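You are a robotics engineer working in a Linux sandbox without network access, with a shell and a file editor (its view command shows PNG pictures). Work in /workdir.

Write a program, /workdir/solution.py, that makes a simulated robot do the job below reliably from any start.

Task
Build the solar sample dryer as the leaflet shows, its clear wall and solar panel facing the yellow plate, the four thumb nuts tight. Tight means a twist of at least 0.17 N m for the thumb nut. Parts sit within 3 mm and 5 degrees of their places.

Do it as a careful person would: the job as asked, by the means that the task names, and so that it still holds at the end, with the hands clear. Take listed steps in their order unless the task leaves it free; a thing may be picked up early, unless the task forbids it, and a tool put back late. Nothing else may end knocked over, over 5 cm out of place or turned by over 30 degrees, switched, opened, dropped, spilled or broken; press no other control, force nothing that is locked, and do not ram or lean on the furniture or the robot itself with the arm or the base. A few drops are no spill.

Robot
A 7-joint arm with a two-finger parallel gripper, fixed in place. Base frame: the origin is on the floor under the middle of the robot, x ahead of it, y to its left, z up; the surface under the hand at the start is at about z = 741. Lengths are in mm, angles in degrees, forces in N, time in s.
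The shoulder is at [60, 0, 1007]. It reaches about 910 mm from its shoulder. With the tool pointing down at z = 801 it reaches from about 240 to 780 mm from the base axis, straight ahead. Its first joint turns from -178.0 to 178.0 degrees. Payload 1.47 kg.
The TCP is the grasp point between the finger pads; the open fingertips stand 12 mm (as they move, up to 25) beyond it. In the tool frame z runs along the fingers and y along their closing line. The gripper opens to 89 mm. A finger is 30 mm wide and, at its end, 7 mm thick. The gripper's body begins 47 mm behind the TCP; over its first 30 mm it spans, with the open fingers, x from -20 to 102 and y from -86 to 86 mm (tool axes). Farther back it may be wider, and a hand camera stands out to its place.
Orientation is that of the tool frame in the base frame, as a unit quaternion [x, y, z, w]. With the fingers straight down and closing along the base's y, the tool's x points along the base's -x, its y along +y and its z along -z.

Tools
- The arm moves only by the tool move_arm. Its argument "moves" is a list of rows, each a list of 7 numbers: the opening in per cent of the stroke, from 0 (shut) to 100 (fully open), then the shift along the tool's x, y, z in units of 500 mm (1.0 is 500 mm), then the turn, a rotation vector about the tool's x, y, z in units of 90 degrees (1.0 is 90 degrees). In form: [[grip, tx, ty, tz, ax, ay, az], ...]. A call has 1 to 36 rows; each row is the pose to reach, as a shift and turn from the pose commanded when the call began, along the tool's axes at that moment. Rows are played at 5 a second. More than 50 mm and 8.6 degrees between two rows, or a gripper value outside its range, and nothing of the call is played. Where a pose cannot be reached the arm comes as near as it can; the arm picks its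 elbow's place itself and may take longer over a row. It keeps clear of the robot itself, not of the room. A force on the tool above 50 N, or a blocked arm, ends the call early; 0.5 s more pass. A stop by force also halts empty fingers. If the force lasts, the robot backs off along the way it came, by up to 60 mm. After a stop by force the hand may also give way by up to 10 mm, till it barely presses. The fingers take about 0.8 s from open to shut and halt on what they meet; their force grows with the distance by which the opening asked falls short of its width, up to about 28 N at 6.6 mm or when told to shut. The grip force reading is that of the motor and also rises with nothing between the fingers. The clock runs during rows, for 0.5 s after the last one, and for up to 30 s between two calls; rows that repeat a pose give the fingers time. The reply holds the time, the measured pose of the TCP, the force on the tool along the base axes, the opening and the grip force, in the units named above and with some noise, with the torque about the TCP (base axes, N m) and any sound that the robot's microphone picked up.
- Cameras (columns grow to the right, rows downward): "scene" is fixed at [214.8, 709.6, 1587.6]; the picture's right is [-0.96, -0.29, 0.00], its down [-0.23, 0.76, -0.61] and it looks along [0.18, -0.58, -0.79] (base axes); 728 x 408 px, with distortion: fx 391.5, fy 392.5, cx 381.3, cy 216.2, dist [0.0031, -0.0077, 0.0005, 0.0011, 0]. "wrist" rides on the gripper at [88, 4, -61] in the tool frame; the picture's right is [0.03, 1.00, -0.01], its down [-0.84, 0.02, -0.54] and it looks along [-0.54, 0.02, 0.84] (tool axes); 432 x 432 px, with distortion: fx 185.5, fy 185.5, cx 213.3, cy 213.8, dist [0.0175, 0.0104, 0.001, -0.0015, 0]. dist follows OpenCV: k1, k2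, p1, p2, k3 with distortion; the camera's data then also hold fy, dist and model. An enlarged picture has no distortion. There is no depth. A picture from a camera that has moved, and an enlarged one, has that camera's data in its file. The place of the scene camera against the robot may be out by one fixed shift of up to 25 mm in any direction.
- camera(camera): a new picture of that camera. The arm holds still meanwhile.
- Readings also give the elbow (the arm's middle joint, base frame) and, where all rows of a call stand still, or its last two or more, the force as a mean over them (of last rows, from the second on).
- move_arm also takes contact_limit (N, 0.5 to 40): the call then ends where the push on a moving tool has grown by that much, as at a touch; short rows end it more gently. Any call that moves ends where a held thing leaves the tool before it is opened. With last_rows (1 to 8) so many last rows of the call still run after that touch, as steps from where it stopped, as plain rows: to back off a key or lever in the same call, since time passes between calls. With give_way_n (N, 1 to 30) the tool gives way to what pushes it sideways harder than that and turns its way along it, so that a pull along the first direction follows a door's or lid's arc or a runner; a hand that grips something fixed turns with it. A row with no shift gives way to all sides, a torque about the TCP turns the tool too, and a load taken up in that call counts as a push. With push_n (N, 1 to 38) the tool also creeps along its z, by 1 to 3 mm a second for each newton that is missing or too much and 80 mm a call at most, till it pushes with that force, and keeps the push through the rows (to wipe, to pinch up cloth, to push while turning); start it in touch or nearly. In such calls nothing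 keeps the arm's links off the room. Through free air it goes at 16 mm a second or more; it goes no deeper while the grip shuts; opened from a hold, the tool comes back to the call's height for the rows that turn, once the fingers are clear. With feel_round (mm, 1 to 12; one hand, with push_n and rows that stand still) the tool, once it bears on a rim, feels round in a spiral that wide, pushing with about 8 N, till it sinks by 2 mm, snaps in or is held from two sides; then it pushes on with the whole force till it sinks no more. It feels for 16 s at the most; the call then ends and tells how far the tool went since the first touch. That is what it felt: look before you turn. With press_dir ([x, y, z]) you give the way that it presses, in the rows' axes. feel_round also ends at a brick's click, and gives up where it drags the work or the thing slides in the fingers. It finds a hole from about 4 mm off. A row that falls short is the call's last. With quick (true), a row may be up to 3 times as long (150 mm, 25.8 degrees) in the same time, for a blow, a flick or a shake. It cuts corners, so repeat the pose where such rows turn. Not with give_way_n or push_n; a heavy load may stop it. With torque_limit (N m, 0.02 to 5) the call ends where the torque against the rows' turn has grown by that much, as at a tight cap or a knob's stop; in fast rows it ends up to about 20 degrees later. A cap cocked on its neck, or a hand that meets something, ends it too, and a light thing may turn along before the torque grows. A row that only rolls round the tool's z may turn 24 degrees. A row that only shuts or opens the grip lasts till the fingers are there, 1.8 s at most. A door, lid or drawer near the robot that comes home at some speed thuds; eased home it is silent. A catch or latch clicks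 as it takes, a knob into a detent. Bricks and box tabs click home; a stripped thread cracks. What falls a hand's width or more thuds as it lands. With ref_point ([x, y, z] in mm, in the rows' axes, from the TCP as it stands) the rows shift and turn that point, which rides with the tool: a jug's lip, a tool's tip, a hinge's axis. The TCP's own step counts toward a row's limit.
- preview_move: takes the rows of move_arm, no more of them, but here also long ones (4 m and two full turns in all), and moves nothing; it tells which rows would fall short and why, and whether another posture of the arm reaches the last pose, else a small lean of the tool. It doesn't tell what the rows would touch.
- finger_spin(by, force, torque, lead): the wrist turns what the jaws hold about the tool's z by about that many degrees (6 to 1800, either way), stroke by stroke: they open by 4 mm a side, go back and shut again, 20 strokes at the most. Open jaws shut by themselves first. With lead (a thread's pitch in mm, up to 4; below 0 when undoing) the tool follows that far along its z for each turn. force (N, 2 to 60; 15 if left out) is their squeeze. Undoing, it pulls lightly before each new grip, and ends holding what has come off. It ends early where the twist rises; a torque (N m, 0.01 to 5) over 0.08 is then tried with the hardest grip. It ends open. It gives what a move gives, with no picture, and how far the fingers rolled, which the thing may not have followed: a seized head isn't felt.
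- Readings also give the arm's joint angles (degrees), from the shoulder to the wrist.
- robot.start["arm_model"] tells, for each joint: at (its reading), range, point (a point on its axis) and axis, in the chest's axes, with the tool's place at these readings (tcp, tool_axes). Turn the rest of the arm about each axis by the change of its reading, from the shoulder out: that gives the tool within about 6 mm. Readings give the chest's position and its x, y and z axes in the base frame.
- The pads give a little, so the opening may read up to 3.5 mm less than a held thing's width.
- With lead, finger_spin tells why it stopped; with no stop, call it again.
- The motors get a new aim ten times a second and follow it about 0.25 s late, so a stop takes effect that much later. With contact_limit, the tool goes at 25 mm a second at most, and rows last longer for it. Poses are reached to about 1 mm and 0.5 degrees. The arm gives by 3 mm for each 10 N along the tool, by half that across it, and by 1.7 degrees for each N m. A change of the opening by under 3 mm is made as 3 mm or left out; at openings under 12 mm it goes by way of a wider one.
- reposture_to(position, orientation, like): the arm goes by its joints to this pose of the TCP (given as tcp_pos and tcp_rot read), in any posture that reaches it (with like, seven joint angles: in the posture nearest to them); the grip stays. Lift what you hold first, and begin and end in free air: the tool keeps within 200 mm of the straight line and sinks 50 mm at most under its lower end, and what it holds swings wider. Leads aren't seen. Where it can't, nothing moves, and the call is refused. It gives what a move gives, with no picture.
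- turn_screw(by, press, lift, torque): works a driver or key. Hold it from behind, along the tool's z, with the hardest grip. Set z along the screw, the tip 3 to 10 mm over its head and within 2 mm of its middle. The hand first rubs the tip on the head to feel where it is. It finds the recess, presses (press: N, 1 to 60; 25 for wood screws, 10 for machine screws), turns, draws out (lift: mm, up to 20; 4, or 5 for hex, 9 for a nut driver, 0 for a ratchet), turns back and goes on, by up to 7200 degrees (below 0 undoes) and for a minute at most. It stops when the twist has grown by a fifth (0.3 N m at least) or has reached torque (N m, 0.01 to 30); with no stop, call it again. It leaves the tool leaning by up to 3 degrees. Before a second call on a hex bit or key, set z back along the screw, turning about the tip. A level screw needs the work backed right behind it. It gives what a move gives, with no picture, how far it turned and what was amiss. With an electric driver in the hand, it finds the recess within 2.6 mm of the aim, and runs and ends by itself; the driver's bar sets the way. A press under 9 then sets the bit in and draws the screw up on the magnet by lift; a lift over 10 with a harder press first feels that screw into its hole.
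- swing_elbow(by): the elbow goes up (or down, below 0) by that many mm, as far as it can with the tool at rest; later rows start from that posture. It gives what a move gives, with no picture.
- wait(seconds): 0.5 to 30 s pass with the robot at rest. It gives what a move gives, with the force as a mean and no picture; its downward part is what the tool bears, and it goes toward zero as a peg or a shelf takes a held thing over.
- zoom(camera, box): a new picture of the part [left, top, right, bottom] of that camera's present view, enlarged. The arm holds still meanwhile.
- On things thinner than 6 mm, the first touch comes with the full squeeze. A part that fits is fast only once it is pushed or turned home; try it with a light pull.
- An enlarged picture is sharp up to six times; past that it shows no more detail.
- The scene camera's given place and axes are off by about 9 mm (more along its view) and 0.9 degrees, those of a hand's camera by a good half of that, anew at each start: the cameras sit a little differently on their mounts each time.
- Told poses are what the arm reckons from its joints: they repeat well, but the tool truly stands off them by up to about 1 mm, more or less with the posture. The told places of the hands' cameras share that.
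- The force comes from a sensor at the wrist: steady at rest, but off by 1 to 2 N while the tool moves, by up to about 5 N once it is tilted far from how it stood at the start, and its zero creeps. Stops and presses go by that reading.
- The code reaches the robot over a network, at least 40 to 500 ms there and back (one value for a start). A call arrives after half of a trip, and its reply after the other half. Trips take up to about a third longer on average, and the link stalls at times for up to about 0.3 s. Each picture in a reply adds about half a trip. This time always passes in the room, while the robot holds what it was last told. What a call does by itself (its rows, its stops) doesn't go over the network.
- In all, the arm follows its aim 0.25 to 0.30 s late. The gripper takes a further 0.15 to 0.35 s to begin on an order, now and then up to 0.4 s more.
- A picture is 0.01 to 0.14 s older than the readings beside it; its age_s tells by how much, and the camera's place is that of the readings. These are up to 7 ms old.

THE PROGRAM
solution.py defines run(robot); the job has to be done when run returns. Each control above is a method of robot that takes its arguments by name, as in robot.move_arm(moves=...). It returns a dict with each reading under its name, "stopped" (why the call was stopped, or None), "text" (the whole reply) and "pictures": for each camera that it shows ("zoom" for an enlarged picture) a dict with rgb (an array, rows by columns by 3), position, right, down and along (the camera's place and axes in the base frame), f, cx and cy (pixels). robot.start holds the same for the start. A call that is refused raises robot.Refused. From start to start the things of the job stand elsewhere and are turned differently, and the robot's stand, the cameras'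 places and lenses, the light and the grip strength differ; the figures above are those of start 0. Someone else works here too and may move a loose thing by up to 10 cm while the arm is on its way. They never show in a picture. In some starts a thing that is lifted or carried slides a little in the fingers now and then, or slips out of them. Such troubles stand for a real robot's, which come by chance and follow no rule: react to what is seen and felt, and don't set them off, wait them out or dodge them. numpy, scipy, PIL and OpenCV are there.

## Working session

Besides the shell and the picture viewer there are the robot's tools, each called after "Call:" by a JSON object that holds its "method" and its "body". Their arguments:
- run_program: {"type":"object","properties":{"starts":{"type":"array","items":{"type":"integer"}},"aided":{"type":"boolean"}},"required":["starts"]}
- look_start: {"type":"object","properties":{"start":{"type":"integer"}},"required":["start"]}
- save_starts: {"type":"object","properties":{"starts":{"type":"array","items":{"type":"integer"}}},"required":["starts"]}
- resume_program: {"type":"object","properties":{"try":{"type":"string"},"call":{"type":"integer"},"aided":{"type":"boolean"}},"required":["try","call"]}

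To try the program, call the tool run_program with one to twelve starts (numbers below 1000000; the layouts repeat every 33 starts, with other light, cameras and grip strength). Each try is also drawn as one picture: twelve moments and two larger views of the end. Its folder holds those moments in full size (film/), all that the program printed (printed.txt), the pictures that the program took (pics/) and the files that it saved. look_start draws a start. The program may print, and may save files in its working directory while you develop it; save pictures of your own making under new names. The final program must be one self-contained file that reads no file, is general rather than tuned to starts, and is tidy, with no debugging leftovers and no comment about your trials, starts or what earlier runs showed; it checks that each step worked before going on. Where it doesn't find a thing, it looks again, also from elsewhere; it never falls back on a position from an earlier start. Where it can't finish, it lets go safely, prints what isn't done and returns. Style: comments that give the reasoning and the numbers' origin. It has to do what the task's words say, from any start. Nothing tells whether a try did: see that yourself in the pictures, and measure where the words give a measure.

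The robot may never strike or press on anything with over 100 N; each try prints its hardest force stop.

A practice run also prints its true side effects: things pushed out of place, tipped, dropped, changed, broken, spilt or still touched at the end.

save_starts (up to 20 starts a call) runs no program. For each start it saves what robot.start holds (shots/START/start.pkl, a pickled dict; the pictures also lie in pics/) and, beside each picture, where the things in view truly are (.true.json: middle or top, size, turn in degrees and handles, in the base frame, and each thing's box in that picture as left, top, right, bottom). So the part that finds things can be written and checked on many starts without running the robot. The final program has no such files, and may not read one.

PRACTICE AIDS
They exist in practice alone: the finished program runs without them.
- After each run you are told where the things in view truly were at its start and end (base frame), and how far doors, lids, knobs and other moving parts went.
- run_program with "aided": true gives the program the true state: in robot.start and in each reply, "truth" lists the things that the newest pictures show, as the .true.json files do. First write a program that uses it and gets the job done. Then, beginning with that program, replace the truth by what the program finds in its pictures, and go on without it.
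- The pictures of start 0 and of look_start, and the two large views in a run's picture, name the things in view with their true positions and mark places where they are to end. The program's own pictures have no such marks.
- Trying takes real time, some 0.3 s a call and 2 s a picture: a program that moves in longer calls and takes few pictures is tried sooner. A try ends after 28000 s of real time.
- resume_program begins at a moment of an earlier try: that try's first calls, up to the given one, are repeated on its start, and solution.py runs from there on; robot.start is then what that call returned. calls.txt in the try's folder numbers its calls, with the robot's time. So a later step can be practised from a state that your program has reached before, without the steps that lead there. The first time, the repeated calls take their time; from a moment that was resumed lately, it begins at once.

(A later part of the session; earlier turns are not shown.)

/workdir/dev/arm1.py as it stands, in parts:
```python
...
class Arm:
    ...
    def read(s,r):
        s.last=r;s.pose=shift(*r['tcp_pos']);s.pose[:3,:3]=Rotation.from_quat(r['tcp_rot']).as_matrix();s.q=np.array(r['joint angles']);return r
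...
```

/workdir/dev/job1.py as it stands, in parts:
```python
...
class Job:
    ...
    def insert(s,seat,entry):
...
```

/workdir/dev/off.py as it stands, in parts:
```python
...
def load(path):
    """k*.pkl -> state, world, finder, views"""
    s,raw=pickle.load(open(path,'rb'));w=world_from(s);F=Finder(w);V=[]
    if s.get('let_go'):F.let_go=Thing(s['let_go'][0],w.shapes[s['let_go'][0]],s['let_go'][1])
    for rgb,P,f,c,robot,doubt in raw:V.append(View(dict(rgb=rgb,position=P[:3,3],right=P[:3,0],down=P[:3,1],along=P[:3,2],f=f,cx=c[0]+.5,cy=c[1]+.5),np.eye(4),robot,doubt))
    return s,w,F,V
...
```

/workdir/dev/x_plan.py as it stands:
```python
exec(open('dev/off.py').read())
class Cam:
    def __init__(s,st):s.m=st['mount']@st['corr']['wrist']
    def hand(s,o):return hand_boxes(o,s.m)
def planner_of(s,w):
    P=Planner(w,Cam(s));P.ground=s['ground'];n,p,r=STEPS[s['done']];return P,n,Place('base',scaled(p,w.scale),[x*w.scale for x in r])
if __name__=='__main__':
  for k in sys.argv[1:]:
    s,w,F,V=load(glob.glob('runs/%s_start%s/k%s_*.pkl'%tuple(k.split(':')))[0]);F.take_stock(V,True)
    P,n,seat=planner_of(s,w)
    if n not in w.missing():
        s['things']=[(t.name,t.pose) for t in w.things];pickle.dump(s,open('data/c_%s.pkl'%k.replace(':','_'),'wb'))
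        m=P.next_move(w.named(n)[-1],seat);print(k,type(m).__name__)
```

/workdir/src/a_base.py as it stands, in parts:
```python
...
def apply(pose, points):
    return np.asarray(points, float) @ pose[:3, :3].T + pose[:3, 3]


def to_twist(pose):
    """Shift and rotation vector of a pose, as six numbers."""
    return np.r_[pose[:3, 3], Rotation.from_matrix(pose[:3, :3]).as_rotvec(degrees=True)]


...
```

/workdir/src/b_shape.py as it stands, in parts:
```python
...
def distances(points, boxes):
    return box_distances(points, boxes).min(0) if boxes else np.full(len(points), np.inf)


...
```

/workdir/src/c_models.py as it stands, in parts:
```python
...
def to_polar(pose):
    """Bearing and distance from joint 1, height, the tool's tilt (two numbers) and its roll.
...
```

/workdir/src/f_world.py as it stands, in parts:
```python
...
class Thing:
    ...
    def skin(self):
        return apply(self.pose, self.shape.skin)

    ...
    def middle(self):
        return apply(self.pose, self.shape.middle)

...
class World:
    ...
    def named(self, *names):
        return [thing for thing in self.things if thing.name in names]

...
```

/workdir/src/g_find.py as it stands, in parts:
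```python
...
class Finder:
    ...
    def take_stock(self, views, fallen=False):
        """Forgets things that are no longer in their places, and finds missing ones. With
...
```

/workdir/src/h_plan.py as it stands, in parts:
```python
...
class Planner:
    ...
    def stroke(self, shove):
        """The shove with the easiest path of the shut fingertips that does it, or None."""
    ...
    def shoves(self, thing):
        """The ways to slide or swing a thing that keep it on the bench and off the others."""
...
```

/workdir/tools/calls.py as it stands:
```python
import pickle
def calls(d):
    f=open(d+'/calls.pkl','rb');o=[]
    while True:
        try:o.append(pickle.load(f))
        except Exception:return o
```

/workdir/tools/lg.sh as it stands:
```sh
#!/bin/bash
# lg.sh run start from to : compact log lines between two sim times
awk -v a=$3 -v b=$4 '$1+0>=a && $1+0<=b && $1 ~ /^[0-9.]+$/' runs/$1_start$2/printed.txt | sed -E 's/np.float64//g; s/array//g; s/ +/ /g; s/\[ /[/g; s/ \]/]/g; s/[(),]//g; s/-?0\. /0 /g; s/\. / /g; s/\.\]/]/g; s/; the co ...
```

Call:
{"method": "run_program", "body": {"starts": [274,55,16,19,3,6], "aided": true}}

```text
start 274: the program ran to its end; ended at 1199 s after 615 calls; force stops 0; side effects: none; picture: runs/048_start274/film.png
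truly, at the start (base frame, mm): dryer base middle [528.0, -204.0, 791.0], turned 173.0 degrees; grooved post middle [354.0, -190.0, 775.0], turned -61.0 degrees; grooved post middle [575.0, -344.0, 775.0], turned 84.0 degrees; grooved post middle [678.0, -376.0, 775.0], turned -86.0 degrees; grooved post middle [308.0, -297.0, 775.0], turned 99.0 degrees; louvred wall middle [510.0, 92.0, 776.0], turned -90.0 degrees; louvred wall middle [543.0, 92.0, 776.0], turned -90.0 degrees; clear wall middle [610.0, 92.0, 776.0], turned -90.0 degrees; black wall middle [576.0, 92.0, 776.0], turned -90.0 degrees; drying screen middle [331.0, 69.0, 749.0], turned 98.0 degrees; drying screen middle [383.0, 324.0, 749.0], turned 23.0 degrees; dryer roof middle [406.0, -404.0, 743.0], turned 68.0 degrees; dryer fan middle [573.0, -496.0, 744.0], turned 117.0 degrees; square mast middle [453.0, -578.0, 772.0], turned -90.0 degrees; solar panel middle [390.0, -640.0, 752.0], turned 9.0 degrees; thumb nut middle [320.0, -153.0, 738.0], turned 90.0 degrees
truly, at the end (base frame, mm): dryer base middle [528.0, -204.0, 791.0], turned 173.0 degrees; grooved post middle [354.0, -190.0, 775.0], turned -61.0 degrees; grooved post middle [575.0, -344.0, 775.0], turned 84.0 degrees; grooved post middle [678.0, -376.0, 775.0], turned -86.0 degrees; grooved post middle [308.0, -297.0, 775.0], turned 99.0 degrees; louvred wall middle [510.0, 92.0, 776.0], turned -90.0 degrees; louvred wall middle [543.0, 92.0, 776.0], turned -90.0 degrees; clear wall middle [610.0, 92.0, 776.0], turned -90.0 degrees; black wall middle [576.0, 92.0, 776.0], turned -90.0 degrees; drying screen middle [331.0, 69.0, 749.0], turned 98.0 degrees; drying screen middle [383.0, 324.0, 749.0], turned 23.0 degrees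; dryer roof middle [406.0, -404.0, 743.0], turned 68.0 degrees; dryer fan middle [573.0, -496.0, 744.0], turned 117.0 degrees; square mast middle [453.0, -578.0, 772.0], turned -90.0 degrees; solar panel middle [455.0, 211.0, 749.0], turned 118.0 degrees; thumb nut middle [320.0, -153.0, 738.0], turned 90.0 degrees

start 55: the program ran to its end; ended at 1185 s after 602 calls; force stops 0; side effects: none; picture: runs/048_start55/film.png
truly, at the start (base frame, mm): dryer base middle [484.0, -56.0, 809.0], turned -72.0 degrees; grooved post middle [528.0, -344.0, 793.0], turned 61.0 degrees; grooved post middle [575.0, -262.0, 793.0], turned 21.0 degrees; grooved post middle [600.0, -317.0, 793.0], turned -9.0 degrees; grooved post middle [605.0, -165.0, 793.0], turned -174.0 degrees; louvred wall middle [527.0, 178.0, 793.0], turned -92.0 degrees; louvred wall middle [562.0, 177.0, 793.0], turned -92.0 degrees; clear wall middle [597.0, 176.0, 793.0], turned -92.0 degrees; black wall middle [632.0, 175.0, 793.0], turned -92.0 degrees; drying screen middle [382.0, 160.0, 765.0], turned -166.0 degrees; drying screen middle [450.0, 395.0, 765.0], turned 54.0 degrees; dryer roof middle [398.0, -308.0, 759.0], turned -103.0 degrees; dryer fan middle [522.0, -566.0, 760.0], turned -145.0 degrees; square mast middle [475.0, -478.0, 789.0], turned -85.0 degrees; solar panel middle [348.0, -484.0, 768.0], turned -150.0 degrees; thumb nut middle [646.0, -41.0, 753.0], turned -99.0 degrees
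truly, at the end (base frame, mm): dryer base middle [484.0, -56.0, 809.0], turned -72.0 degrees; grooved post middle [528.0, -344.0, 793.0], turned 61.0 degrees; grooved post middle [575.0, -262.0, 793.0], turned 21.0 degrees; grooved post middle [600.0, -317.0, 793.0], turned -9.0 degrees; grooved post middle [605.0, -166.0, 793.0], turned -176.0 degrees; louvred wall middle [527.0, 178.0, 793.0], turned -92.0 degrees; louvred wall middle [562.0, 177.0, 793.0], turned -92.0 degrees; clear wall middle [597.0, 176.0, 793.0], turned -92.0 degrees; black wall middle [632.0, 175.0, 793.0], turned -92.0 degrees; drying screen middle [382.0, 160.0, 765.0], turned -166.0 degrees; drying screen middle [450.0, 395.0, 765.0], turned 54.0 degrees; dryer roof middle [399.0, -304.0, 759.0], turned -103.0 degrees; dryer fan middle [522.0, -566.0, 760.0], turned -145.0 degrees; square mast middle [475.0, -478.0, 789.0], turned -85.0 degrees; solar panel middle [667.0, 38.0, 765.0], turned 0.0 degrees; thumb nut middle [646.0, -41.0, 753.0], turned -99.0 degrees

start 16: the program ran to its end; ended at 854 s after 400 calls; force stops 0; side effects: none; picture: runs/048_start16/film.png
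truly, at the start (base frame, mm): dryer base middle [283.0, 469.0, 801.0], turned -36.0 degrees; grooved post middle [391.0, 541.0, 785.0], turned -127.0 degrees; grooved post middle [539.0, 159.0, 785.0], turned 173.0 degrees; grooved post middle [106.0, 371.0, 785.0], turned 116.0 degrees; grooved post middle [730.0, 265.0, 785.0], turned -103.0 degrees; louvred wall middle [72.0, 633.0, 786.0], turned -33.0 degrees; louvred wall middle [91.0, 662.0, 786.0], turned -33.0 degrees; clear wall middle [109.0, 690.0, 786.0], turned -33.0 degrees; black wall middle [128.0, 718.0, 786.0], turned -33.0 degrees; drying screen middle [37.0, 482.0, 759.0], turned -122.0 degrees; drying screen middle [-112.0, 678.0, 759.0], turned 40.0 degrees; dryer roof middle [430.0, 257.0, 753.0], turned -41.0 degrees; dryer fan middle [681.0, 511.0, 754.0], turned 117.0 degrees; square mast middle [601.0, 219.0, 782.0], turned -33.0 degrees; solar panel middle [689.0, 360.0, 758.0], turned -13.0 degrees; thumb nut middle [188.0, 387.0, 747.0], turned 0.0 degrees
truly, at the end (base frame, mm): dryer base middle [283.0, 469.0, 801.0], turned -36.0 degrees; grooved post middle [391.0, 541.0, 785.0], turned -127.0 degrees; grooved post middle [539.0, 159.0, 785.0], turned 173.0 degrees; grooved post middle [106.0, 371.0, 785.0], turned 116.0 degrees; grooved post middle [730.0, 265.0, 785.0], turned -103.0 degrees; louvred wall middle [72.0, 633.0, 786.0], turned -33.0 degrees; louvred wall middle [91.0, 662.0, 786.0], turned -33.0 degrees; clear wall middle [109.0, 690.0, 786.0], turned -33.0 degrees; black wall middle [128.0, 718.0, 786.0], turned -33.0 degrees; drying screen middle [37.0, 482.0, 759.0], turned -122.0 degrees; drying screen middle [-112.0, 678.0, 759.0], turned 40.0 degrees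; dryer roof middle [430.0, 257.0, 753.0], turned -41.0 degrees; dryer fan middle [681.0, 511.0, 754.0], turned 117.0 degrees; square mast middle [601.0, 219.0, 782.0], turned -33.0 degrees; solar panel middle [-32.0, 584.0, 753.0], turned -69.0 degrees; thumb nut middle [188.0, 387.0, 747.0], turned 0.0 degrees

start 19: the program ran to its end; ended at 635 s after 364 calls; force stops 0; side effects: none; picture: runs/048_start19/film.png
truly, at the start (base frame, mm): dryer base middle [498.0, -40.0, 805.0], turned -90.0 degrees; grooved post middle [315.0, 88.0, 789.0], turned -71.0 degrees; grooved post middle [306.0, -105.0, 789.0], turned -4.0 degrees; grooved post middle [576.0, -258.0, 789.0], turned 175.0 degrees; grooved post middle [373.0, -566.0, 789.0], turned 21.0 degrees; louvred wall middle [509.0, 205.0, 789.0], turned -96.0 degrees; louvred wall middle [543.0, 202.0, 789.0], turned -96.0 degrees; clear wall middle [577.0, 198.0, 789.0], turned -96.0 degrees; black wall middle [611.0, 194.0, 789.0], turned -96.0 degrees; drying screen middle [373.0, 223.0, 762.0], turned 162.0 degrees; drying screen middle [481.0, 425.0, 762.0], turned 147.0 degrees; dryer roof middle [374.0, -273.0, 756.0], turned -86.0 degrees; dryer fan middle [628.0, -70.0, 757.0], turned -121.0 degrees; square mast middle [382.0, -455.0, 785.0], turned -96.0 degrees; solar panel middle [562.0, -460.0, 765.0], turned -172.0 degrees; thumb nut middle [233.0, -268.0, 750.0], turned 80.0 degrees
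truly, at the end (base frame, mm): dryer base middle [498.0, -40.0, 805.0], turned -90.0 degrees; grooved post middle [315.0, 88.0, 789.0], turned -71.0 degrees; grooved post middle [306.0, -105.0, 789.0], turned -4.0 degrees; grooved post middle [576.0, -258.0, 789.0], turned 175.0 degrees; grooved post middle [373.0, -566.0, 789.0], turned 21.0 degrees; louvred wall middle [509.0, 205.0, 789.0], turned -96.0 degrees; louvred wall middle [543.0, 202.0, 789.0], turned -96.0 degrees; clear wall middle [577.0, 198.0, 789.0], turned -96.0 degrees; black wall middle [611.0, 194.0, 789.0], turned -96.0 degrees; drying screen middle [373.0, 223.0, 762.0], turned 162.0 degrees; dryer roof middle [374.0, -273.0, 756.0], turned -86.0 degrees; dryer fan middle [628.0, -70.0, 757.0], turned -121.0 degrees; square mast middle [382.0, -455.0, 785.0], turned -96.0 degrees; solar panel middle [497.0, -214.0, 762.0], turned -29.0 degrees; thumb nut middle [233.0, -268.0, 750.0], turned 80.0 degrees; thumb nut middle [348.0, 39.0, 750.0], turned -44.0 degrees

start 3: the program ran to its end; ended at 1295 s after 618 calls; force stops 0; side effects: none; picture: runs/048_start3/film.png
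truly, at the start (base frame, mm): dryer base middle [421.0, 416.0, 806.0], turned -38.0 degrees; grooved post middle [749.0, 273.0, 791.0], turned 157.0 degrees; grooved post middle [367.0, 181.0, 791.0], turned 90.0 degrees; grooved post middle [601.0, 394.0, 791.0], turned -67.0 degrees; grooved post middle [537.0, 471.0, 791.0], turned -75.0 degrees; louvred wall middle [283.0, 581.0, 791.0], turned -46.0 degrees; louvred wall middle [307.0, 604.0, 791.0], turned -46.0 degrees; clear wall middle [356.0, 650.0, 791.0], turned -46.0 degrees; black wall middle [332.0, 627.0, 791.0], turned -46.0 degrees; drying screen middle [235.0, 365.0, 764.0], turned -45.0 degrees; drying screen middle [92.0, 574.0, 764.0], turned 109.0 degrees; dryer roof middle [569.0, 155.0, 758.0], turned -47.0 degrees; dryer fan middle [637.0, 24.0, 759.0], turned 40.0 degrees; square mast middle [704.0, 56.0, 787.0], turned -46.0 degrees; solar panel middle [827.0, 64.0, 767.0], turned -135.0 degrees; thumb nut middle [441.0, 224.0, 753.0], turned 140.0 degrees
truly, at the end (base frame, mm): dryer base middle [421.0, 416.0, 806.0], turned -38.0 degrees; grooved post middle [749.0, 273.0, 791.0], turned 157.0 degrees; grooved post middle [367.0, 181.0, 791.0], turned 90.0 degrees; grooved post middle [601.0, 394.0, 791.0], turned -67.0 degrees; grooved post middle [537.0, 471.0, 791.0], turned -75.0 degrees; louvred wall middle [283.0, 581.0, 791.0], turned -46.0 degrees; louvred wall middle [307.0, 604.0, 791.0], turned -46.0 degrees; clear wall middle [356.0, 650.0, 791.0], turned -46.0 degrees; black wall middle [332.0, 627.0, 791.0], turned -46.0 degrees; drying screen middle [235.0, 365.0, 764.0], turned -45.0 degrees; drying screen middle [92.0, 574.0, 764.0], turned 109.0 degrees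; dryer roof middle [527.0, 118.0, 758.0], turned -47.0 degrees; dryer fan middle [637.0, 24.0, 759.0], turned 40.0 degrees; square mast middle [704.0, 56.0, 787.0], turned -46.0 degrees; solar panel middle [617.0, 288.0, 758.0], turned -93.0 degrees; thumb nut middle [441.0, 224.0, 753.0], turned 140.0 degrees

start 6: the program ran to its end; ended at 364 s after 205 calls; force stops 0; side effects: none; picture: runs/048_start6/film.png
truly, at the start (base frame, mm): dryer base middle [486.0, 31.0, 807.0], turned -96.0 degrees; grooved post middle [317.0, 136.0, 790.0], turned 104.0 degrees; grooved post middle [375.0, -393.0, 790.0], turned -12.0 degrees; grooved post middle [612.0, 173.0, 790.0], turned -114.0 degrees; grooved post middle [624.0, 7.0, 790.0], turned 40.0 degrees; louvred wall middle [472.0, 310.0, 791.0], turned -87.0 degrees; louvred wall middle [508.0, 312.0, 791.0], turned -87.0 degrees; clear wall middle [543.0, 314.0, 791.0], turned -87.0 degrees; black wall middle [578.0, 315.0, 791.0], turned -87.0 degrees; drying screen middle [319.0, 318.0, 762.0], turned 14.0 degrees; drying screen middle [397.0, 550.0, 762.0], turned -8.0 degrees; dryer roof middle [426.0, -183.0, 756.0], turned -95.0 degrees; dryer fan middle [712.0, -379.0, 757.0], turned -89.0 degrees; square mast middle [446.0, -361.0, 786.0], turned -87.0 degrees; solar panel middle [607.0, -254.0, 766.0], turned -163.0 degrees; thumb nut middle [428.0, 268.0, 751.0], turned 112.0 degrees
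truly, at the end (base frame, mm): dryer base middle [486.0, 31.0, 807.0], turned -96.0 degrees; grooved post middle [317.0, 136.0, 790.0], turned 104.0 degrees; grooved post middle [375.0, -393.0, 790.0], turned -12.0 degrees; grooved post middle [612.0, 173.0, 790.0], turned -114.0 degrees; grooved post middle [624.0, 7.0, 790.0], turned 40.0 degrees; louvred wall middle [472.0, 310.0, 791.0], turned -87.0 degrees; louvred wall middle [508.0, 312.0, 791.0], turned -87.0 degrees; clear wall middle [543.0, 314.0, 791.0], turned -87.0 degrees; black wall middle [578.0, 315.0, 791.0], turned -87.0 degrees; drying screen middle [319.0, 318.0, 762.0], turned 14.0 degrees; drying screen middle [397.0, 550.0, 762.0], turned -8.0 degrees; dryer roof middle [426.0, -183.0, 756.0], turned -95.0 degrees; dryer fan middle [712.0, -379.0, 757.0], turned -89.0 degrees; square mast middle [446.0, -361.0, 786.0], turned -87.0 degrees; solar panel middle [634.0, -82.0, 762.0], turned 1.0 degrees; thumb nut middle [428.0, 268.0, 751.0], turned 112.0 degrees
```

```bash
cd /workdir; for s in 274 55 16 19 3 6; do echo == $s; grep -E "RESULT|TROUBLE|Stopped" runs/048_start$s/printed.txt | cut -c1-130; done
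```

```text
== 274
 273.6 TROUBLE the fingers did not shut squarely on the panel
 318.0 TROUBLE the fingers did not shut squarely on the panel
 365.8 TROUBLE the fingers did not shut squarely on the panel
 485.2 RESULT (30, 28) ok 0.55 0.93
 512.5 RESULT (24, 0) FAIL the fingers did not shut squarely on the panel 0.93
 597.4 RESULT (36, 0) none
 597.4 RESULT (18, 0) none
 642.8 RESULT (24, 28) FAIL the fingers did not shut squarely on the panel 0.93
 698.0 TROUBLE the panel slipped out
 817.3 TROUBLE the panel slipped out
 931.5 RESULT (30, 0) FAIL the fingers did not shut squarely on the panel 0.93
1111.4 RESULT (30, 28) ok 0.55 0.93
1117.2 RESULT (24, 0) none
1140.6 RESULT (36, 0) FAIL the fingers did not shut squarely on the panel 0.93
1154.9 RESULT (18, 0) none
1191.0 RESULT (24, 28) ok 0.2 0.93
Stopped, as DEV CAP. Not done: post, post, post, post, black wall, louvred wall, louvred wall, screen, screen, clear wall, roof, n
== 55
 265.4 RESULT (24, 0) ok 0.43 0.97
 289.1 RESULT (36, 0) FAIL the fingers did not shut squarely on the panel 0.97
 343.3 RESULT (18, 0) FAIL the fingers did not shut squarely on the panel 0.97
 462.7 RESULT (24, 28) ok 0.43 0.97
 486.0 RESULT (30, 0) FAIL the fingers did not shut squarely on the panel 0.97
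 536.9 TROUBLE the arm did not get where it was sent
 634.4 RESULT (30, 28) none
 670.0 RESULT (24, 0) ok 0.43 0.97
 695.3 RESULT (36, 0) FAIL the fingers did not shut squarely on the panel 0.97
 746.1 RESULT (18, 0) FAIL the fingers did not shut squarely on the panel 0.97
 888.2 RESULT (24, 28) none
 922.5 RESULT (30, 0) FAIL the fingers did not shut squarely on the panel 0.97
 972.6 TROUBLE the panel slipped out
1184.0 RESULT (30, 28) none
== 16
 263.4 RESULT (36, 0) FAIL the fingers did not shut squarely on the panel 0.94
 316.8 RESULT (18, 0) FAIL the fingers did not shut squarely on the panel 0.94
 462.0 RESULT (24, 28) ok 0.17 0.94
 489.9 RESULT (30, 0) ok 0.54 0.94
 518.1 RESULT (30, 28) ok 0.54 0.94
 547.8 RESULT (24, 0) ok 0.47 0.94
 574.6 RESULT (36, 0) FAIL the fingers did not shut squarely on the panel 0.94
 631.4 RESULT (18, 0) FAIL the fingers did not shut squarely on the panel 0.94
 762.8 RESULT (24, 28) ok 0.47 0.94
 791.9 RESULT (30, 0) ok 0.54 0.94
 823.0 RESULT (30, 28) ok -0.06 0.94
 851.3 RESULT (24, 0) FAIL the fingers did not shut squarely on the panel 0.94
== 19
 253.3 RESULT (30, 0) ok -0.04 0.95
 277.8 RESULT (30, 28) ok 0.56 0.95
 302.1 RESULT (24, 0) ok 0.07 0.95
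 325.0 RESULT (36, 0) FAIL the fingers did not shut squarely on the panel 0.95
 372.9 RESULT (18, 0) FAIL the fingers did not shut squarely on the panel 0.95
 421.7 RESULT (24, 28) ok 0.07 0.95
 452.1 RESULT (30, 0) ok -0.04 0.95
 476.1 RESULT (30, 28) ok 0.56 0.95
 500.8 RESULT (24, 0) FAIL the fingers did not shut squarely on the panel 0.95
 620.4 RESULT (36, 0) FAIL the fingers did not shut squarely on the panel 0.95
 634.6 RESULT (18, 0) none
 634.6 RESULT (24, 28) none
== 3
 268.7 RESULT (24, 0) FAIL the fingers did not shut squarely on the panel 0.93
Stopped, as it took too many moves. Not done: post, post, post, post, black wall, louvred wall, louvred wall, screen, screen, clea
== 6
 277.4 RESULT (18, 0) FAIL the fingers did not shut squarely on the panel 0.98
 363.0 RESULT (24, 28) none
 363.0 RESULT (30, 0) none
 363.0 RESULT (30, 28) none
 363.0 RESULT (24, 0) none
 363.0 RESULT (36, 0) none
 363.0 RESULT (18, 0) none
 363.0 RESULT (24, 28) none
 363.0 RESULT (30, 0) none
 363.0 RESULT (30, 28) none
 363.0 RESULT (24, 0) none
 363.0 RESULT (36, 0) none
```

```bash
cd /workdir; sh tools/lg.sh 048 55 486 640 220; echo; sh tools/lg.sh 048 274 190 490 200; echo;  sh tools/lg.sh 048 3 260 700 200
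```

```text
 486.0 RESULT 30 0 FAIL the fingers did not shut squarely on the panel 0.97
 500.0 keep 5 round
 500.0 found panel [[372 -450 758] 160 [0.89 6]]
 500.0 plan panel [0 197 5.1 [-53 542 782 -53 14 75] 12 197 3.3 [-58 562 795 40 -21 62]]
 519.1 look panel [0.3 -0.3 -0.1 0 0 -0.1] [0.93]
 524.8 look panel [0.1 0.1 0.1 0 0 0] [0.93 1]
 530.5 width 18.3 18.45 [-0.38 0.63 -0.15]
 536.9 stopped None [26.4 51.2] [-0.14 0.5 -0.25] time: 535.2
 536.9 TROUBLE the arm did not get where it was sent
 543.0 hold [0.1 0 0.1 -0.3 -0.1 -0.1] 0.96 0.95 [0.2 0 -0.2]
 548.4 down [1.4 0.3 -0.1 0.3 0 0.1] [0.1 0.3 0.7]
 556.0 reposture [-149.4 -88 84.2 111 42.2 59.6 58.3]
 560.7 true up [2.8 0.61]
 561.6 trued [0.74 0.18]
 574.2 keep 6 round
 574.2 plan panel [0 187 3.0 [-53 544 786 -36 10 -105] 19 187 5.3 [-9 604 793 -62 10 81]]
 584.1 look panel [0.5 0.2 -0.1 0 0 -0.1] [0.89]
 589.7 look panel [-0.1 0.1 -0.2 0 0 0] [0.88 0.86]
 595.4 width 18.3 18.45 [-0.19 0.72 0.39]
 612.4 hold [0 -0.1 -0.1 -0.2 0 0.1] 0.71 0.71 [0 -0.1 -0]
 616.1 down [-0.5 0.1 0.4 -0.1 0.3 0.1] [0.3 0.8 0.7]
 634.4 keep 7 round
 634.4 found panel [[657 -123 765] 67 [0.62 5.53]]
 634.4 RESULT 30 28 none
 634.4 plan panel [0 1 1.9 [-12 638 780 23 -4 -11] 10 1 0.6 [2 625 784 20 12 32]]

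 192.4 shoved panel [-0.1 -0.2 0.2] None
 195.1 reposture [-39.2 51.4 -45.3 74.4 43.6 55.1 8.7]
 209.7 keep 2 round
 209.7 found panel [[390 -635 753] 0 [0.65 6]]
 209.7 plan panel [0 5 1.3 [-63 715 779 33 10 -36] 329 5 0.0 [-60 620 785 1 -7 7] 329 107 3.3 [-60 596 790 29 -8 20] 9 107 3.4 [31 529 770 -24 9 28]]
 226.5 look panel [0.1 -0.6 -0.7 0 0 0.1] [0.72]
 232.4 look panel [0 0 -0.1 0 0 -0] [0.73 0.79]
 237.6 width 52.0 51.92 [-0.07 -0.16 0.09]
 247.5 hold [-0.2 0.1 0 0.1 0.1 -0.1] 0.69 0.69 [-0.2 0 0.1]
 251.1 down [0.4 -0.7 0.7 0.2 -0.4 -0.1] [-0.4 0 0.4]
 256.1 plan panel [0 107 3.3 [-60 596 791 29 -8 20] 11 107 3.4 [31 529 770 -24 9 28]]
 260.4 look panel [0.9 -0.5 -0.3 -0.4 -0.2 0.3] [0.69]
 265.2 look panel [0 -0.1 0.1 0 0 -0] [0.7 0.76]
 271.6 width 8.8 47.74 [0.02 0.17 3.74]
 273.6 TROUBLE the fingers did not shut squarely on the panel
 286.8 keep 3 round
 286.8 found panel [[374 -528 751] 61 [0.64 5.89]]
 286.8 plan panel [0 131 2.8 [-59 641 765 -12 1 23] 13 131 3.0 [29 573 769 -17 10 -2]]
 304.9 look panel [-0.3 0.1 0.4 -0.2 0.1 0.1] [0.77]
 310.3 look panel [0.1 -0.2 0 -0.1 0 0] [0.76 0.78]
 316.2 stopped stopped in row 2: the held thing left the tool [1.2 0.2] [-0.31 -0.11 2.5] 
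 316.2 width 10.9 47.74 [-0.31 -0.11 2.5]
 318.0 TROUBLE the fingers did not shut squarely on the panel
 325.6 true up [1.64 0.41]
 326.4 trued [1.24 0.37]
 333.0 keep 4 round
 333.0 found panel [[353 -529 751] 62 [0.66 5.84]]
 333.0 plan panel [0 130 2.9 [-61 633 764 -9 -8 23] 18 130 2.9 [30 566 767 -15 8 -30]]
 352.1 look panel [0 0.1 0.5 -0.2 0 -0] [0.78]
 357.5 look panel [-0.2 0.2 -0.1 0 0.1 0.1] [0.78 0.78]
 363.8 width 6.4 47.74 [-0.37 -0.22 0.1]
 365.8 TROUBLE the fingers did not shut squarely on the panel
 372.6 true up [1.62 0.51]
 373.5 trued [0.88 0.31]
 383.0 keep 5 round
 383.0 found panel [[364 -529 747] 161 [0.88 5.85]]
 383.0 plan panel [0 189 2.7 [-59 620 776 -23 -17 -60] 48 189 7.2 [-57 611 776 -70 -4 93]]
 401.2 look panel [0.3 -0.1 0.3 -0.2 0.1 -0.1] [0.92]
 407.8 true up [1.9 0.48]
 408.6 trued [0.54 0.26]
 408.6 look panel [-0.2 -0.2 -0.8 -0.1 -0.2 0] [0.89 0.89]
 414.0 width 17.6 17.65 [-0.35 -0.18 -0.19]
 428.9 hold [-0.3 -0.3 -0.5 0.4 0.4 0.2] 0.74 0.74 [-0.3 -0.5 0.5]
 432.6 down [-0.2 0.4 0 0.4 -0.4 -0.1] [-0.2 -0.7 0.5]
 437.6 reposture [-14.1 73.2 -41.4 64.8 -23.8 80.7 119.7]
 453.3 keep 6 round
 453.3 found panel [[364 -528 750] 67 [0.58 5.9]]
 453.3 plan panel [0 2 2.6 [-61 629 766 16 28 4] 31 2 1.2 [-60 633 770 28 17 -26]]
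 471.5 look panel [-0.7 0.3 -0.1 0 -0.2 0] [0.68]
 477.1 look panel [-0.1 -0.4 0.2 0 0 0] [0.67 0.74]
 482.4 width 48.3 47.75 [0.01 -0.41 -0.02]
 485.2 RESULT 30 28 ok 0.55 0.93

 265.0 stopped None [17.4 1.9] [2.87 -0.77 19.75] time: 263.4
 266.1 width 23.9 49.95 [2.46 -0.69 20]
 268.7 RESULT 24 0 FAIL the fingers did not shut squarely on the panel 0.93
 272.6 stopped None [16.1 1.8] [0.42 0.09 -0.03] time: 270.9
 285.2 keep 2 round
 285.2 found panel [[617 288 759] 160 [0.91 5.76]]
 285.2 forget ['roof' [569.22 155.43 758.85]]
 285.2 found roof []
 285.2 found panel [[617 288 759] 160 [0.9 6]]
 285.2 plan panel [17 197 4.5 [26 628 782 55 -2 -92] 42 197 3.2 [18 509 794 -30 -33 -42]]
 317.8 look panel [0.3 -0.4 0.1 0 0 -0] [0.92]
 323.4 look panel [-0.1 0.1 0 0 0 -0] [0.91 0.9]
 333.9 shoved panel [0.2 0.3 0] None
 347.2 keep 3 round
 347.2 found roof [[537 132 803] 130 [0.44 2.61]]
 347.2 found panel [[617 288 759] 160 [0.9 6]]
 347.2 plan panel [14 197 4.5 [26 628 782 55 -2 -92] 23 197 3.3 [22 613 794 45 -7 82]]
 379.5 look panel [0.1 -0.1 0.2 0 0 -0] [0.92]
 385.1 look panel [0.1 -0.1 0 0 0 0] [0.92 0.9]
 395.6 shoved panel [0.3 0.2 -0.1] None
 409.1 keep 4 round
 409.1 found panel [[618 288 759] 160 [0.9 6]]
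 409.1 plan panel [14 197 4.5 [26 628 782 55 -2 -92] 23 197 3.3 [22 613 794 45 -7 82]]
 428.6 look panel [0.1 0 0.2 0 0 0] [0.91]
 434.2 look panel [0.1 0 0.1 0 0 -0] [0.91 0.9]
 444.5 shoved panel [0.2 0.2 0.1] None
 458.1 keep 5 round
 458.1 found panel [[617 288 759] 160 [0.9 6]]
 458.1 plan panel [14 197 4.5 [26 628 782 55 -2 -92] 23 197 3.3 [22 613 794 45 -7 82]]
 477.9 look panel [0.3 -0.3 0.1 0 0 0] [0.93]
 483.4 look panel [-0.1 0.1 0 0 0 0] [0.93 0.91]
 493.8 shoved panel [0.3 0.3 0.1] None
 507.4 keep 6 round
 507.4 found panel [[618 288 759] 160 [0.9 6]]
 507.4 plan panel [14 197 4.5 [26 628 782 55 -2 -92] 23 197 3.3 [22 613 794 45 -7 82]]
 527.7 look panel [0 0 0.1 0 0 -0] [0.92]
 533.3 look panel [0.1 -0.1 0.1 0 0 0] [0.92 0.91]
 543.6 shoved panel [0.1 0.4 0.2] None
 557.1 keep 7 round
 557.1 found panel [[617 288 759] 160 [0.9 6]]
 557.1 plan panel [14 197 4.5 [26 628 782 55 -2 -92] 23 197 3.3 [22 613 794 45 -7 82]]
 577.9 look panel [-0.1 -0.2 0.1 0 0 -0] [0.92]
 583.5 look panel [0.1 0 0 0 0 0] [0.91 0.9]
 594.2 shoved panel [0.2 0.2 -0.1] None
 606.1 reposture [12.8 18.9 27.3 89.2 -11.3 58.3 7.5]
 611.7 keep 8 round
 611.7 found panel [[618 288 759] 160 [0.9 6]]
 611.7 plan panel [14 197 4.5 [26 628 782 55 -2 -92] 23 197 3.3 [22 613 794 45 -7 82]]
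 632.5 look panel [0 -0.2 0 0 0 -0] [0.92]
 638.0 look panel [0.1 0 0.1 0 0 0] [0.92 0.91]
 648.8 shoved panel [0.4 0.2 0.2] None
 662.5 keep 9 round
 662.5 found panel [[618 288 759] 160 [0.9 6]]
 662.5 plan panel [14 197 4.5 [26 628 782 55 -2 -92] 23 197 3.3 [22 613 794 45 -7 82]]
 681.9 look panel [0.2 -0.2 0.1 0 0 0] [0.93]
 687.5 look panel [-0.1 0.1 0 0 0 0] [0.93 0.91]
 697.9 shoved panel [0.2 0.2 0.1] None
```

```bash
cd /workdir && sh tools/lg.sh 048 3 150 266 200; ls runs/048_start3 | head -30; awk '{t=$2+0} NR>0' runs/048_start3/calls.txt | sed -n 150,260p | cut -c1-210
```

```text
 157.9 scene [-0.46 0.78 -4.4 -0.26 -0.49 -0.09] 0.62
 157.9 scene [0.03 -0.12 0.17 0.02 -0.02 -0.09] 0.71
 157.9 plan panel [0 16 0.8 [5 762 795 -1 29 -44] 141 16 0.4 [28 621 799 -2 -15 -8] 141 146 3.3 [28 596 805 -30 -7 -22] 19 146 3.4 [25 607 785 25 -6 -62]]
 173.5 look panel [1.4 0.3 -2.8 -0.6 -1 -0.3] [0.8]
 179.5 look panel [0 0 -0.1 0 0 0] [0.8 0.77]
 185.3 width 52.4 52.18 [0.14 0.13 0.01]
 195.2 hold [0.9 0.2 4.1 0.3 0.8 0.1] 0.29 0.74 [0.9 4.1 0.8]
 198.8 down [-0.3 0 0.4 -0.2 0.4 0.1] [0.3 0 0.3]
 203.8 reposture [41.9 56.6 -25.6 57.2 17.9 85.6 -16.2]
 208.0 plan panel [0 146 3.3 [28 596 805 -29 -7 -22] 33 146 3.4 [25 607 785 25 -6 -62]]
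 212.2 look panel [-0.2 -0.8 -0.1 0 -0.3 -0.4] [0.71]
 217.1 look panel [-0.1 0.4 -0.2 0 0 0.1] [0.71 0.73]
 223.1 width 48.3 47.98 [0.29 0.11 0.07]
 232.4 hold [0 0 0.2 -0.2 0.8 -0] 0.71 0.71 [-0.3 0.3 1.1]
 235.7 down [-0.2 -0.8 0.8 0.1 0 0.3] [0.5 0.2 0.5]
 240.6 reposture [-3 50.2 28.8 77.5 2.2 65.9 -70]
 245.4 plan panel [0 2 2.6 [25 611 781 10 -21 115] 1 2 0.7 [44 437 785 -16 17 -46]]
 252.4 look panel [0.5 0.4 -0.4 -0.1 -0.1 -0.3] [0.67]
 257.9 look panel [0.4 -0.3 0.3 0 -0.1 0.1] [0.7 0.75]
 265.0 stopped None [17.4 1.9] [2.87 -0.77 19.75] time: 263.4
calls.txt
checkpoints.pkl
d001_pick_panel.jpg
d002_over_panel.jpg
d003_over_panel.jpg
d004_pick_panel.jpg
d005_over_panel.jpg
d006_over_panel.jpg
d007_pick_panel.jpg
d008_round.jpg
d009_round.jpg
d010_pick_panel.jpg
d011_round.jpg
d012_round.jpg
d013_pick_panel.jpg
d014_round.jpg
d015_round.jpg
d016_pick_panel.jpg
d017_round.jpg
d018_round.jpg
d019_pick_panel.jpg
d020_round.jpg
d021_round.jpg
d022_pick_panel.jpg
d023_round.jpg
d024_round.jpg
d025_pick_panel.jpg
d026_round.jpg
d027_round.jpg
d028_pick_panel.jpg
150 263.4 s move_arm
151 265.0 s wait
152 266.1 s move_arm
153 268.7 s move_arm
154 270.9 s move_arm
155 272.6 s wait
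156 277.3 s move_arm
157 277.4 s zoom
158 279.3 s move_arm
159 279.4 s zoom
160 281.2 s move_arm
161 281.4 s zoom
162 283.2 s move_arm
163 283.3 s zoom
164 285.2 s move_arm
165 285.3 s zoom
166 285.5 s zoom
167 317.8 s move_arm
168 318.0 s zoom
169 319.4 s move_arm
170 323.4 s move_arm
171 323.5 s zoom
172 326.3 s move_arm
173 327.4 s move_arm
174 329.6 s move_arm
175 331.1 s move_arm
176 333.9 s move_arm
177 335.0 s move_arm
178 336.7 s move_arm
179 339.4 s move_arm
180 339.6 s zoom
181 341.4 s move_arm
182 341.5 s zoom
183 343.3 s move_arm
184 343.4 s zoom
185 345.3 s move_arm
186 345.4 s zoom
187 347.2 s move_arm
188 347.3 s zoom
189 347.5 s zoom
190 379.5 s move_arm
191 379.6 s zoom
192 381.1 s move_arm
193 385.1 s move_arm
194 385.2 s zoom
195 387.8 s move_arm
196 389.1 s move_arm
197 391.4 s move_arm
198 392.8 s move_arm
199 395.6 s move_arm
200 396.7 s move_arm
201 398.5 s move_arm
202 401.3 s move_arm
203 401.4 s zoom
204 403.2 s move_arm
205 403.3 s zoom
206 405.2 s move_arm
207 405.3 s zoom
208 407.1 s move_arm
209 407.3 s zoom
210 409.1 s move_arm
211 409.2 s zoom
212 409.4 s zoom
213 428.6 s move_arm
214 428.8 s zoom
215 430.2 s move_arm
216 434.2 s move_arm
217 434.3 s zoom
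218 436.9 s move_arm
219 438.0 s move_arm
220 440.3 s move_arm
221 441.8 s move_arm
222 444.5 s move_arm
223 445.6 s move_arm
224 447.5 s move_arm
225 450.3 s move_arm
226 450.4 s zoom
227 452.2 s move_arm
228 452.4 s zoom
229 454.2 s move_arm
230 454.3 s zoom
231 456.2 s move_arm
232 456.3 s zoom
233 458.1 s move_arm
234 458.2 s zoom
235 458.4 s zoom
236 477.9 s move_arm
237 478.1 s zoom
238 479.5 s move_arm
239 483.4 s move_arm
240 483.6 s zoom
241 486.2 s move_arm
242 487.3 s move_arm
243 489.6 s move_arm
244 491.0 s move_arm
245 493.8 s move_arm
246 494.9 s move_arm
247 496.8 s move_arm
248 499.6 s move_arm
249 499.7 s zoom
250 501.5 s move_arm
251 501.6 s zoom
252 503.5 s move_arm
253 503.6 s zoom
254 505.4 s move_arm
255 505.6 s zoom
256 507.4 s move_arm
257 507.5 s zoom
258 507.8 s zoom
259 527.7 s move_arm
260 527.9 s zoom
```

View /workdir/runs/048_start3/film.png

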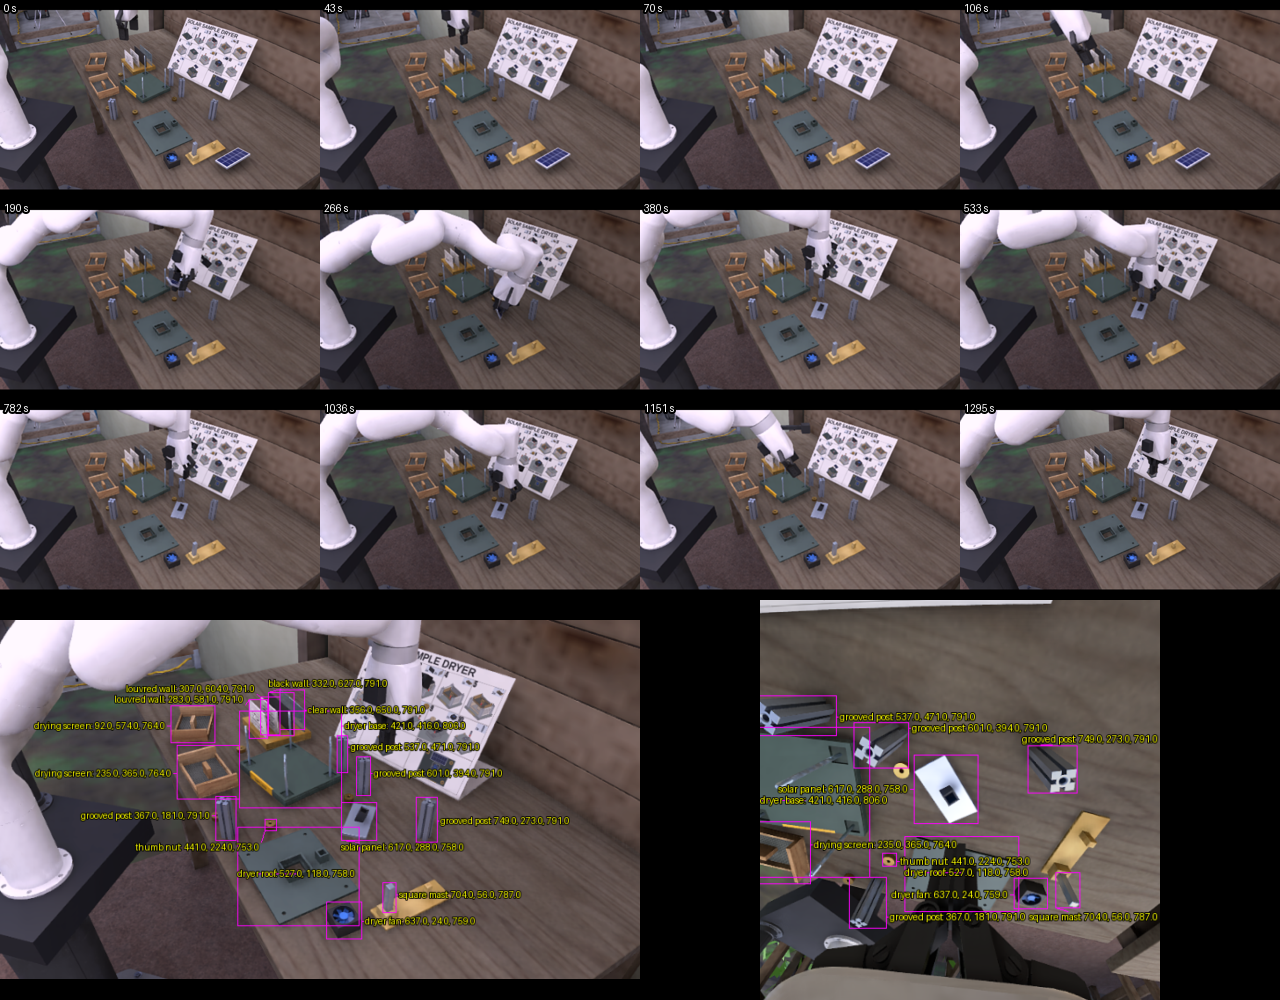

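```bash
cd /workdir && cat dev/off.py; cat > /tmp/x3.py <<'E'
import sys; sys.path.insert(0,'dev')
from off import *
s,w,f,views=load('runs/048_start3/k05_round.pkl')
print([ (t.name,t.middle.round()) for t in w.things])
E
python /tmp/x3.py; cat dev/x_iter.py | head -50
```

```text
import glob,sys,pickle,time
sys.path.insert(0,'tools')
from mont import mont
from calls import calls
exec(compile(''.join(open(f).read() for f in sorted(glob.glob('src/*.py'))+['dev/debug.py']),'all','exec'))
NAMES={'grooved post':'post','drying screen':'screen','dryer roof':'roof','dryer fan':'fan','square mast':'mast','solar panel':'panel','thumb nut':'nut','dryer base':'base'}
def load(path):
    """k*.pkl -> state, world, finder, views"""
    s,raw=pickle.load(open(path,'rb'));w=world_from(s);F=Finder(w);V=[]
    if s.get('let_go'):F.let_go=Thing(s['let_go'][0],w.shapes[s['let_go'][0]],s['let_go'][1])
    for rgb,P,f,c,robot,doubt in raw:V.append(View(dict(rgb=rgb,position=P[:3,3],right=P[:3,0],down=P[:3,1],along=P[:3,2],f=f,cx=c[0]+.5,cy=c[1]+.5),np.eye(4),robot,doubt))
    return s,w,F,V
import json
def view_of(d,call,s,camera='wrist',width=None):
    """The View of a run's zoom call, with the calibration of state s."""
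    p=json.load(open(f'{d}/pics/{call:03d}_zoom.json'));p['rgb']=cv2.imread(f'{d}/pics/{call:03d}_zoom.png')[...,::-1].copy()
    camera='wrist' if p['rgb'].shape[0]==p['rgb'].shape[1] else 'scene';robot=[]
    if width is not None and camera=='wrist': robot=placed(camera_pose(p)@inv(s['mount']),hand_boxes(width,s['mount']@s['corr']['wrist']))
    v=View(p,s['corr'][camera],robot,0.15 if camera=='wrist' else 0.7);v.camera=camera;v.tool=camera_pose(p)@inv(s['mount']);return v
def zooms(d):
    N=sorted(int(p.split('/')[-1].split('_')[0]) for p in glob.glob(d+'/pics/*_zoom.json'))
    return list(zip(N,[float(l.split()[1]) for l in open(d+'/calls.txt') if 'zoom' in l]))
[('base', array([421., 415., 807.])), ('leaflet', array([699., 595., 871.])), ('rack', array([320., 616., 757.])), ('screen', array([235., 365., 765.])), ('screen', array([ 92., 574., 765.])), ('clear wall', array([356., 650., 791.])), ('black wall', array([333., 627., 793.])), ('louvred wall', array([283., 581., 793.])), ('louvred wall', array([307., 604., 793.])), ('holder', array([741.,  92., 762.])), ('post', array([601., 394., 791.])), ('post', array([749., 273., 791.])), ('post', array([367., 181., 791.])), ('post', array([537., 471., 791.])), ('fan', array([637.,  24., 760.])), ('nut', array([579., 352., 753.])), ('nut', array([269., 488., 753.])), ('nut', array([441., 224., 753.])), ('nut', array([324., 222., 753.])), ('mast', array([703.,  56., 787.])), ('roof', array([536., 133., 802.]))]
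"""x_iter.py RUN:START:time ...: finder on the first look round after that time, then the planner with toy physics"""
__name__='x'
exec(open('dev/x_plan.py').read())
import re,mujoco,os
rng=np.random.default_rng(1)
exec('def geoms'+open('dev/drops.py').read().split('def geoms')[1].split('log=lambda')[0])
L=[]
def log(*a):L.append(a)
for a in sys.argv[1:]:
    r,st,t=a.split(':');d=f'runs/{r}_start{st}';t0=time.time()
    k=next(int(l.split()[2]) for l in open(d+'/printed.txt') if re.match(r' *[\d.]+ keep ',l) and float(l.split()[0])>=float(t))
    s,w,F,V=load(glob.glob(d+'/k%02d_*.pkl'%k)[0]);P,n,seat=planner_of(s,w);L.clear();F.take_stock(V,True)
    out=str([(x[0].tolist(),x[1],x[2].round(2).tolist()) for l in L if l[0]=='found' for x in l[2]])+' '
    if n in w.missing():print(a,'not found');continue
    t=w.named(n)[-1]
    for _ in range(9):
        m=P.next_move(t,seat)
        if os.environ.get('V'):print('  at',t.middle.round(),round(heading(t.pose[:3,0])),round(t.pose[2,1],2),'->',apply(m.poses[-1],t.shape.middle).round() if isinstance(m,Shove) else None,'plans',sum(l[0]=='plan' for l in L),'spot',next(P.free_spots(t)).round(),'shoves',len(P.shoves(t)),flush=True);L.clear()
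        if m is None:out+=' NONE';break
        if isinstance(m,Shove):
            out+='d' if m.thing.pose[2,:3]@m.back>.9 else 's';out+='N'*(m.thing is not t);P.tried.append(m.path[0]);m.thing.pose=fall(w,m.thing,raised(m.poses[-1],1),0*UP)
        else:
            out+={'base':'B','rack':'r',None:'c'}[m.place.host]+'!'*(m.place.cost>0)
            if m.place.host=='base':break
            t.pose=P.where(m.place)
    print(a,out,'%.0fs'%(time.time()-t0),flush=True)
```

```bash
cd /workdir && sed -n 1,14p dev/x_plan.py; cat > /tmp/x3.py <<'E'
__name__='x'
exec(open('dev/x_plan.py').read())
C=pickle.load(open('runs/048_start3/checkpoints.pkl','rb'))
s,w,F,V=load('runs/048_start3/k05_round.pkl')
P,n,seat=planner_of(s,w)
F.take_stock(V,False)
t=w.named('panel')[0]
print(t.pose.round(2), w.bench, t.skin[:,2].min())
sh=P.shoves(t)
for k,x in enumerate(sh):
    m=P.stroke(x)
    tw=to_twist(inv(x.poses[0])@x.poses[-1]).round()
    if m is None: print(k+1,tw,None);continue
    d=[distances(apply(inv(p)@h,P.fingers),t.shape.boxes).min() for p,h in zip(x.poses,m.path[1:])]
    print(k+1,tw,np.round(d,1)[[0,-1]],'tip z',(apply(m.path[1],P.fingers)[:,2].min()-w.bench).round(1),to_polar(m.path[1]).round())
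E
python /tmp/x3.py
```

```text
exec(open('dev/off.py').read())
class Cam:
    def __init__(s,st):s.m=st['mount']@st['corr']['wrist']
    def hand(s,o):return hand_boxes(o,s.m)
def planner_of(s,w):
    P=Planner(w,Cam(s));P.ground=s['ground'];n,p,r=STEPS[s['done']];return P,n,Place('base',scaled(p,w.scale),[x*w.scale for x in r])
if __name__=='__main__':
  for k in sys.argv[1:]:
    s,w,F,V=load(glob.glob('runs/%s_start%s/k%s_*.pkl'%tuple(k.split(':')))[0]);F.take_stock(V,True)
    P,n,seat=planner_of(s,w)
    if n not in w.missing():
        s['things']=[(t.name,t.pose) for t in w.things];pickle.dump(s,open('data/c_%s.pkl'%k.replace(':','_'),'wb'))
        m=P.next_move(w.named(n)[-1],seat);print(k,type(m).__name__)
   0.0 found panel [(array([617., 288., 759.]), 160, array([0.9, 6. ]))]
[[ -0.05  -0.94  -0.34 623.73]
 [ -1.     0.04   0.02 287.84]
 [  0.     0.34  -0.94 778.86]
 [  0.     0.     0.     1.  ]] 746.8245402602518 746.9312588868544
1 [35. -0.  0. -0. -0.  0.] [-0.5 -0.5] tip z -0.4 [ 32. 659. 773.  -1.   8. -55.]
2 [ 30. -16.  -6.  -0.  -0.   0.] [-0.4 -0.4] tip z 15.3 [ 29. 628. 788.  -0.  -0.   2.]
3 [ 69. -38. -14.  -0.  -0.   0.] [-0.4 -0.4] tip z 15.3 [ 29. 628. 788.  -0.  -0.   2.]
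4 [ 17. -28. -10.  -0.  -0.   0.] [-0.5 -0.5] tip z 1.3 [ 31. 604. 774.  -0.   0. -26.]
5 [ 40. -65. -24.  -0.  -0.   0.] [-0.5 -0.5] tip z 1.3 [ 31. 604. 774.  -0.   0. -26.]
6 [ -0. -33. -12.  -0.  -0.   0.] [-0.5 -0.5] tip z 1.3 [ 29. 590. 774.  -0.  -0.  32.]
7 [ -0. -75. -27.  -0.  -0.   0.] [-0.5 -0.5] tip z 0.3 [ 29. 588. 773.   7.   4.  32.]
8 [-17. -28. -10.  -0.  -0.   0.] [-0.5 -0.5] tip z 1.3 [ 27. 575. 774.  -0.   0.  -0.]
9 [-40. -65. -24.  -0.  -0.   0.] [-0.5 -0.5] tip z -0.4 [ 27. 574. 773.   0.   8.  -0.]
10 [-30. -16.  -6.  -0.  -0.   0.] [-0.4 -0.4] tip z 1.3 [ 24. 566. 774.  -0.   0. -34.]
11 [-69. -38. -14.  -0.  -0.   0.] [-0.4 -0.4] tip z 0.3 [ 24. 564. 773.  -7.   4. -33.]
12 [17. 28. 10. -0. -0.  0.] [-0.5 -0.5] tip z 1.3 [ 27. 672. 774.  -0.   0.  -0.]
13 [30. 16.  6. -0. -0.  0.] [-0.4 -0.4] tip z -0.4 [ 30. 686. 773.   4.   7. -27.]
14 [  5.   3.   1.  -0. -21.  56.] [9.6 9.6] tip z 15.3 [ 30. 654. 788.  -0.   0. -27.]
15 [  5.   3.   1.  -0. -21.  56.] [-0.5 -0.5] tip z 1.3 [ 22. 637. 774.  -0.   0. -35.]
16 [  4.   1.   0.  -0. -12.  33.] [-0.5 -0.5] tip z 1.3 [ 31. 615. 777.  25.  17. -39.]
17 [  4.   1.   0.  -0. -12.  33.] [-0.5 -0.5] tip z 1.3 [ 22. 642. 774.  -0.  -0.  42.]
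18 [ -4.   1.   0.   0.  12. -33.] [-0.5 -0.5] tip z 1.3 [ 29. 677. 774.  -0.   0. -76.]
19 [ -4.   1.   0.   0.  12. -33.] [-0.5 -0.5] tip z 1.3 [ 26. 567. 774.  -0.  -0.  11.]
20 [ -5.   3.   1.   0.  21. -56.] [0.6 0.6] tip z 6.3 [ 30. 645. 780.   4.   7.   3.]
21 [ -5.   3.   1.   0.  21. -56.] [-0.5 -0.5] tip z 1.3 [ 26. 566. 774.  -0.   0.  -2.]
```

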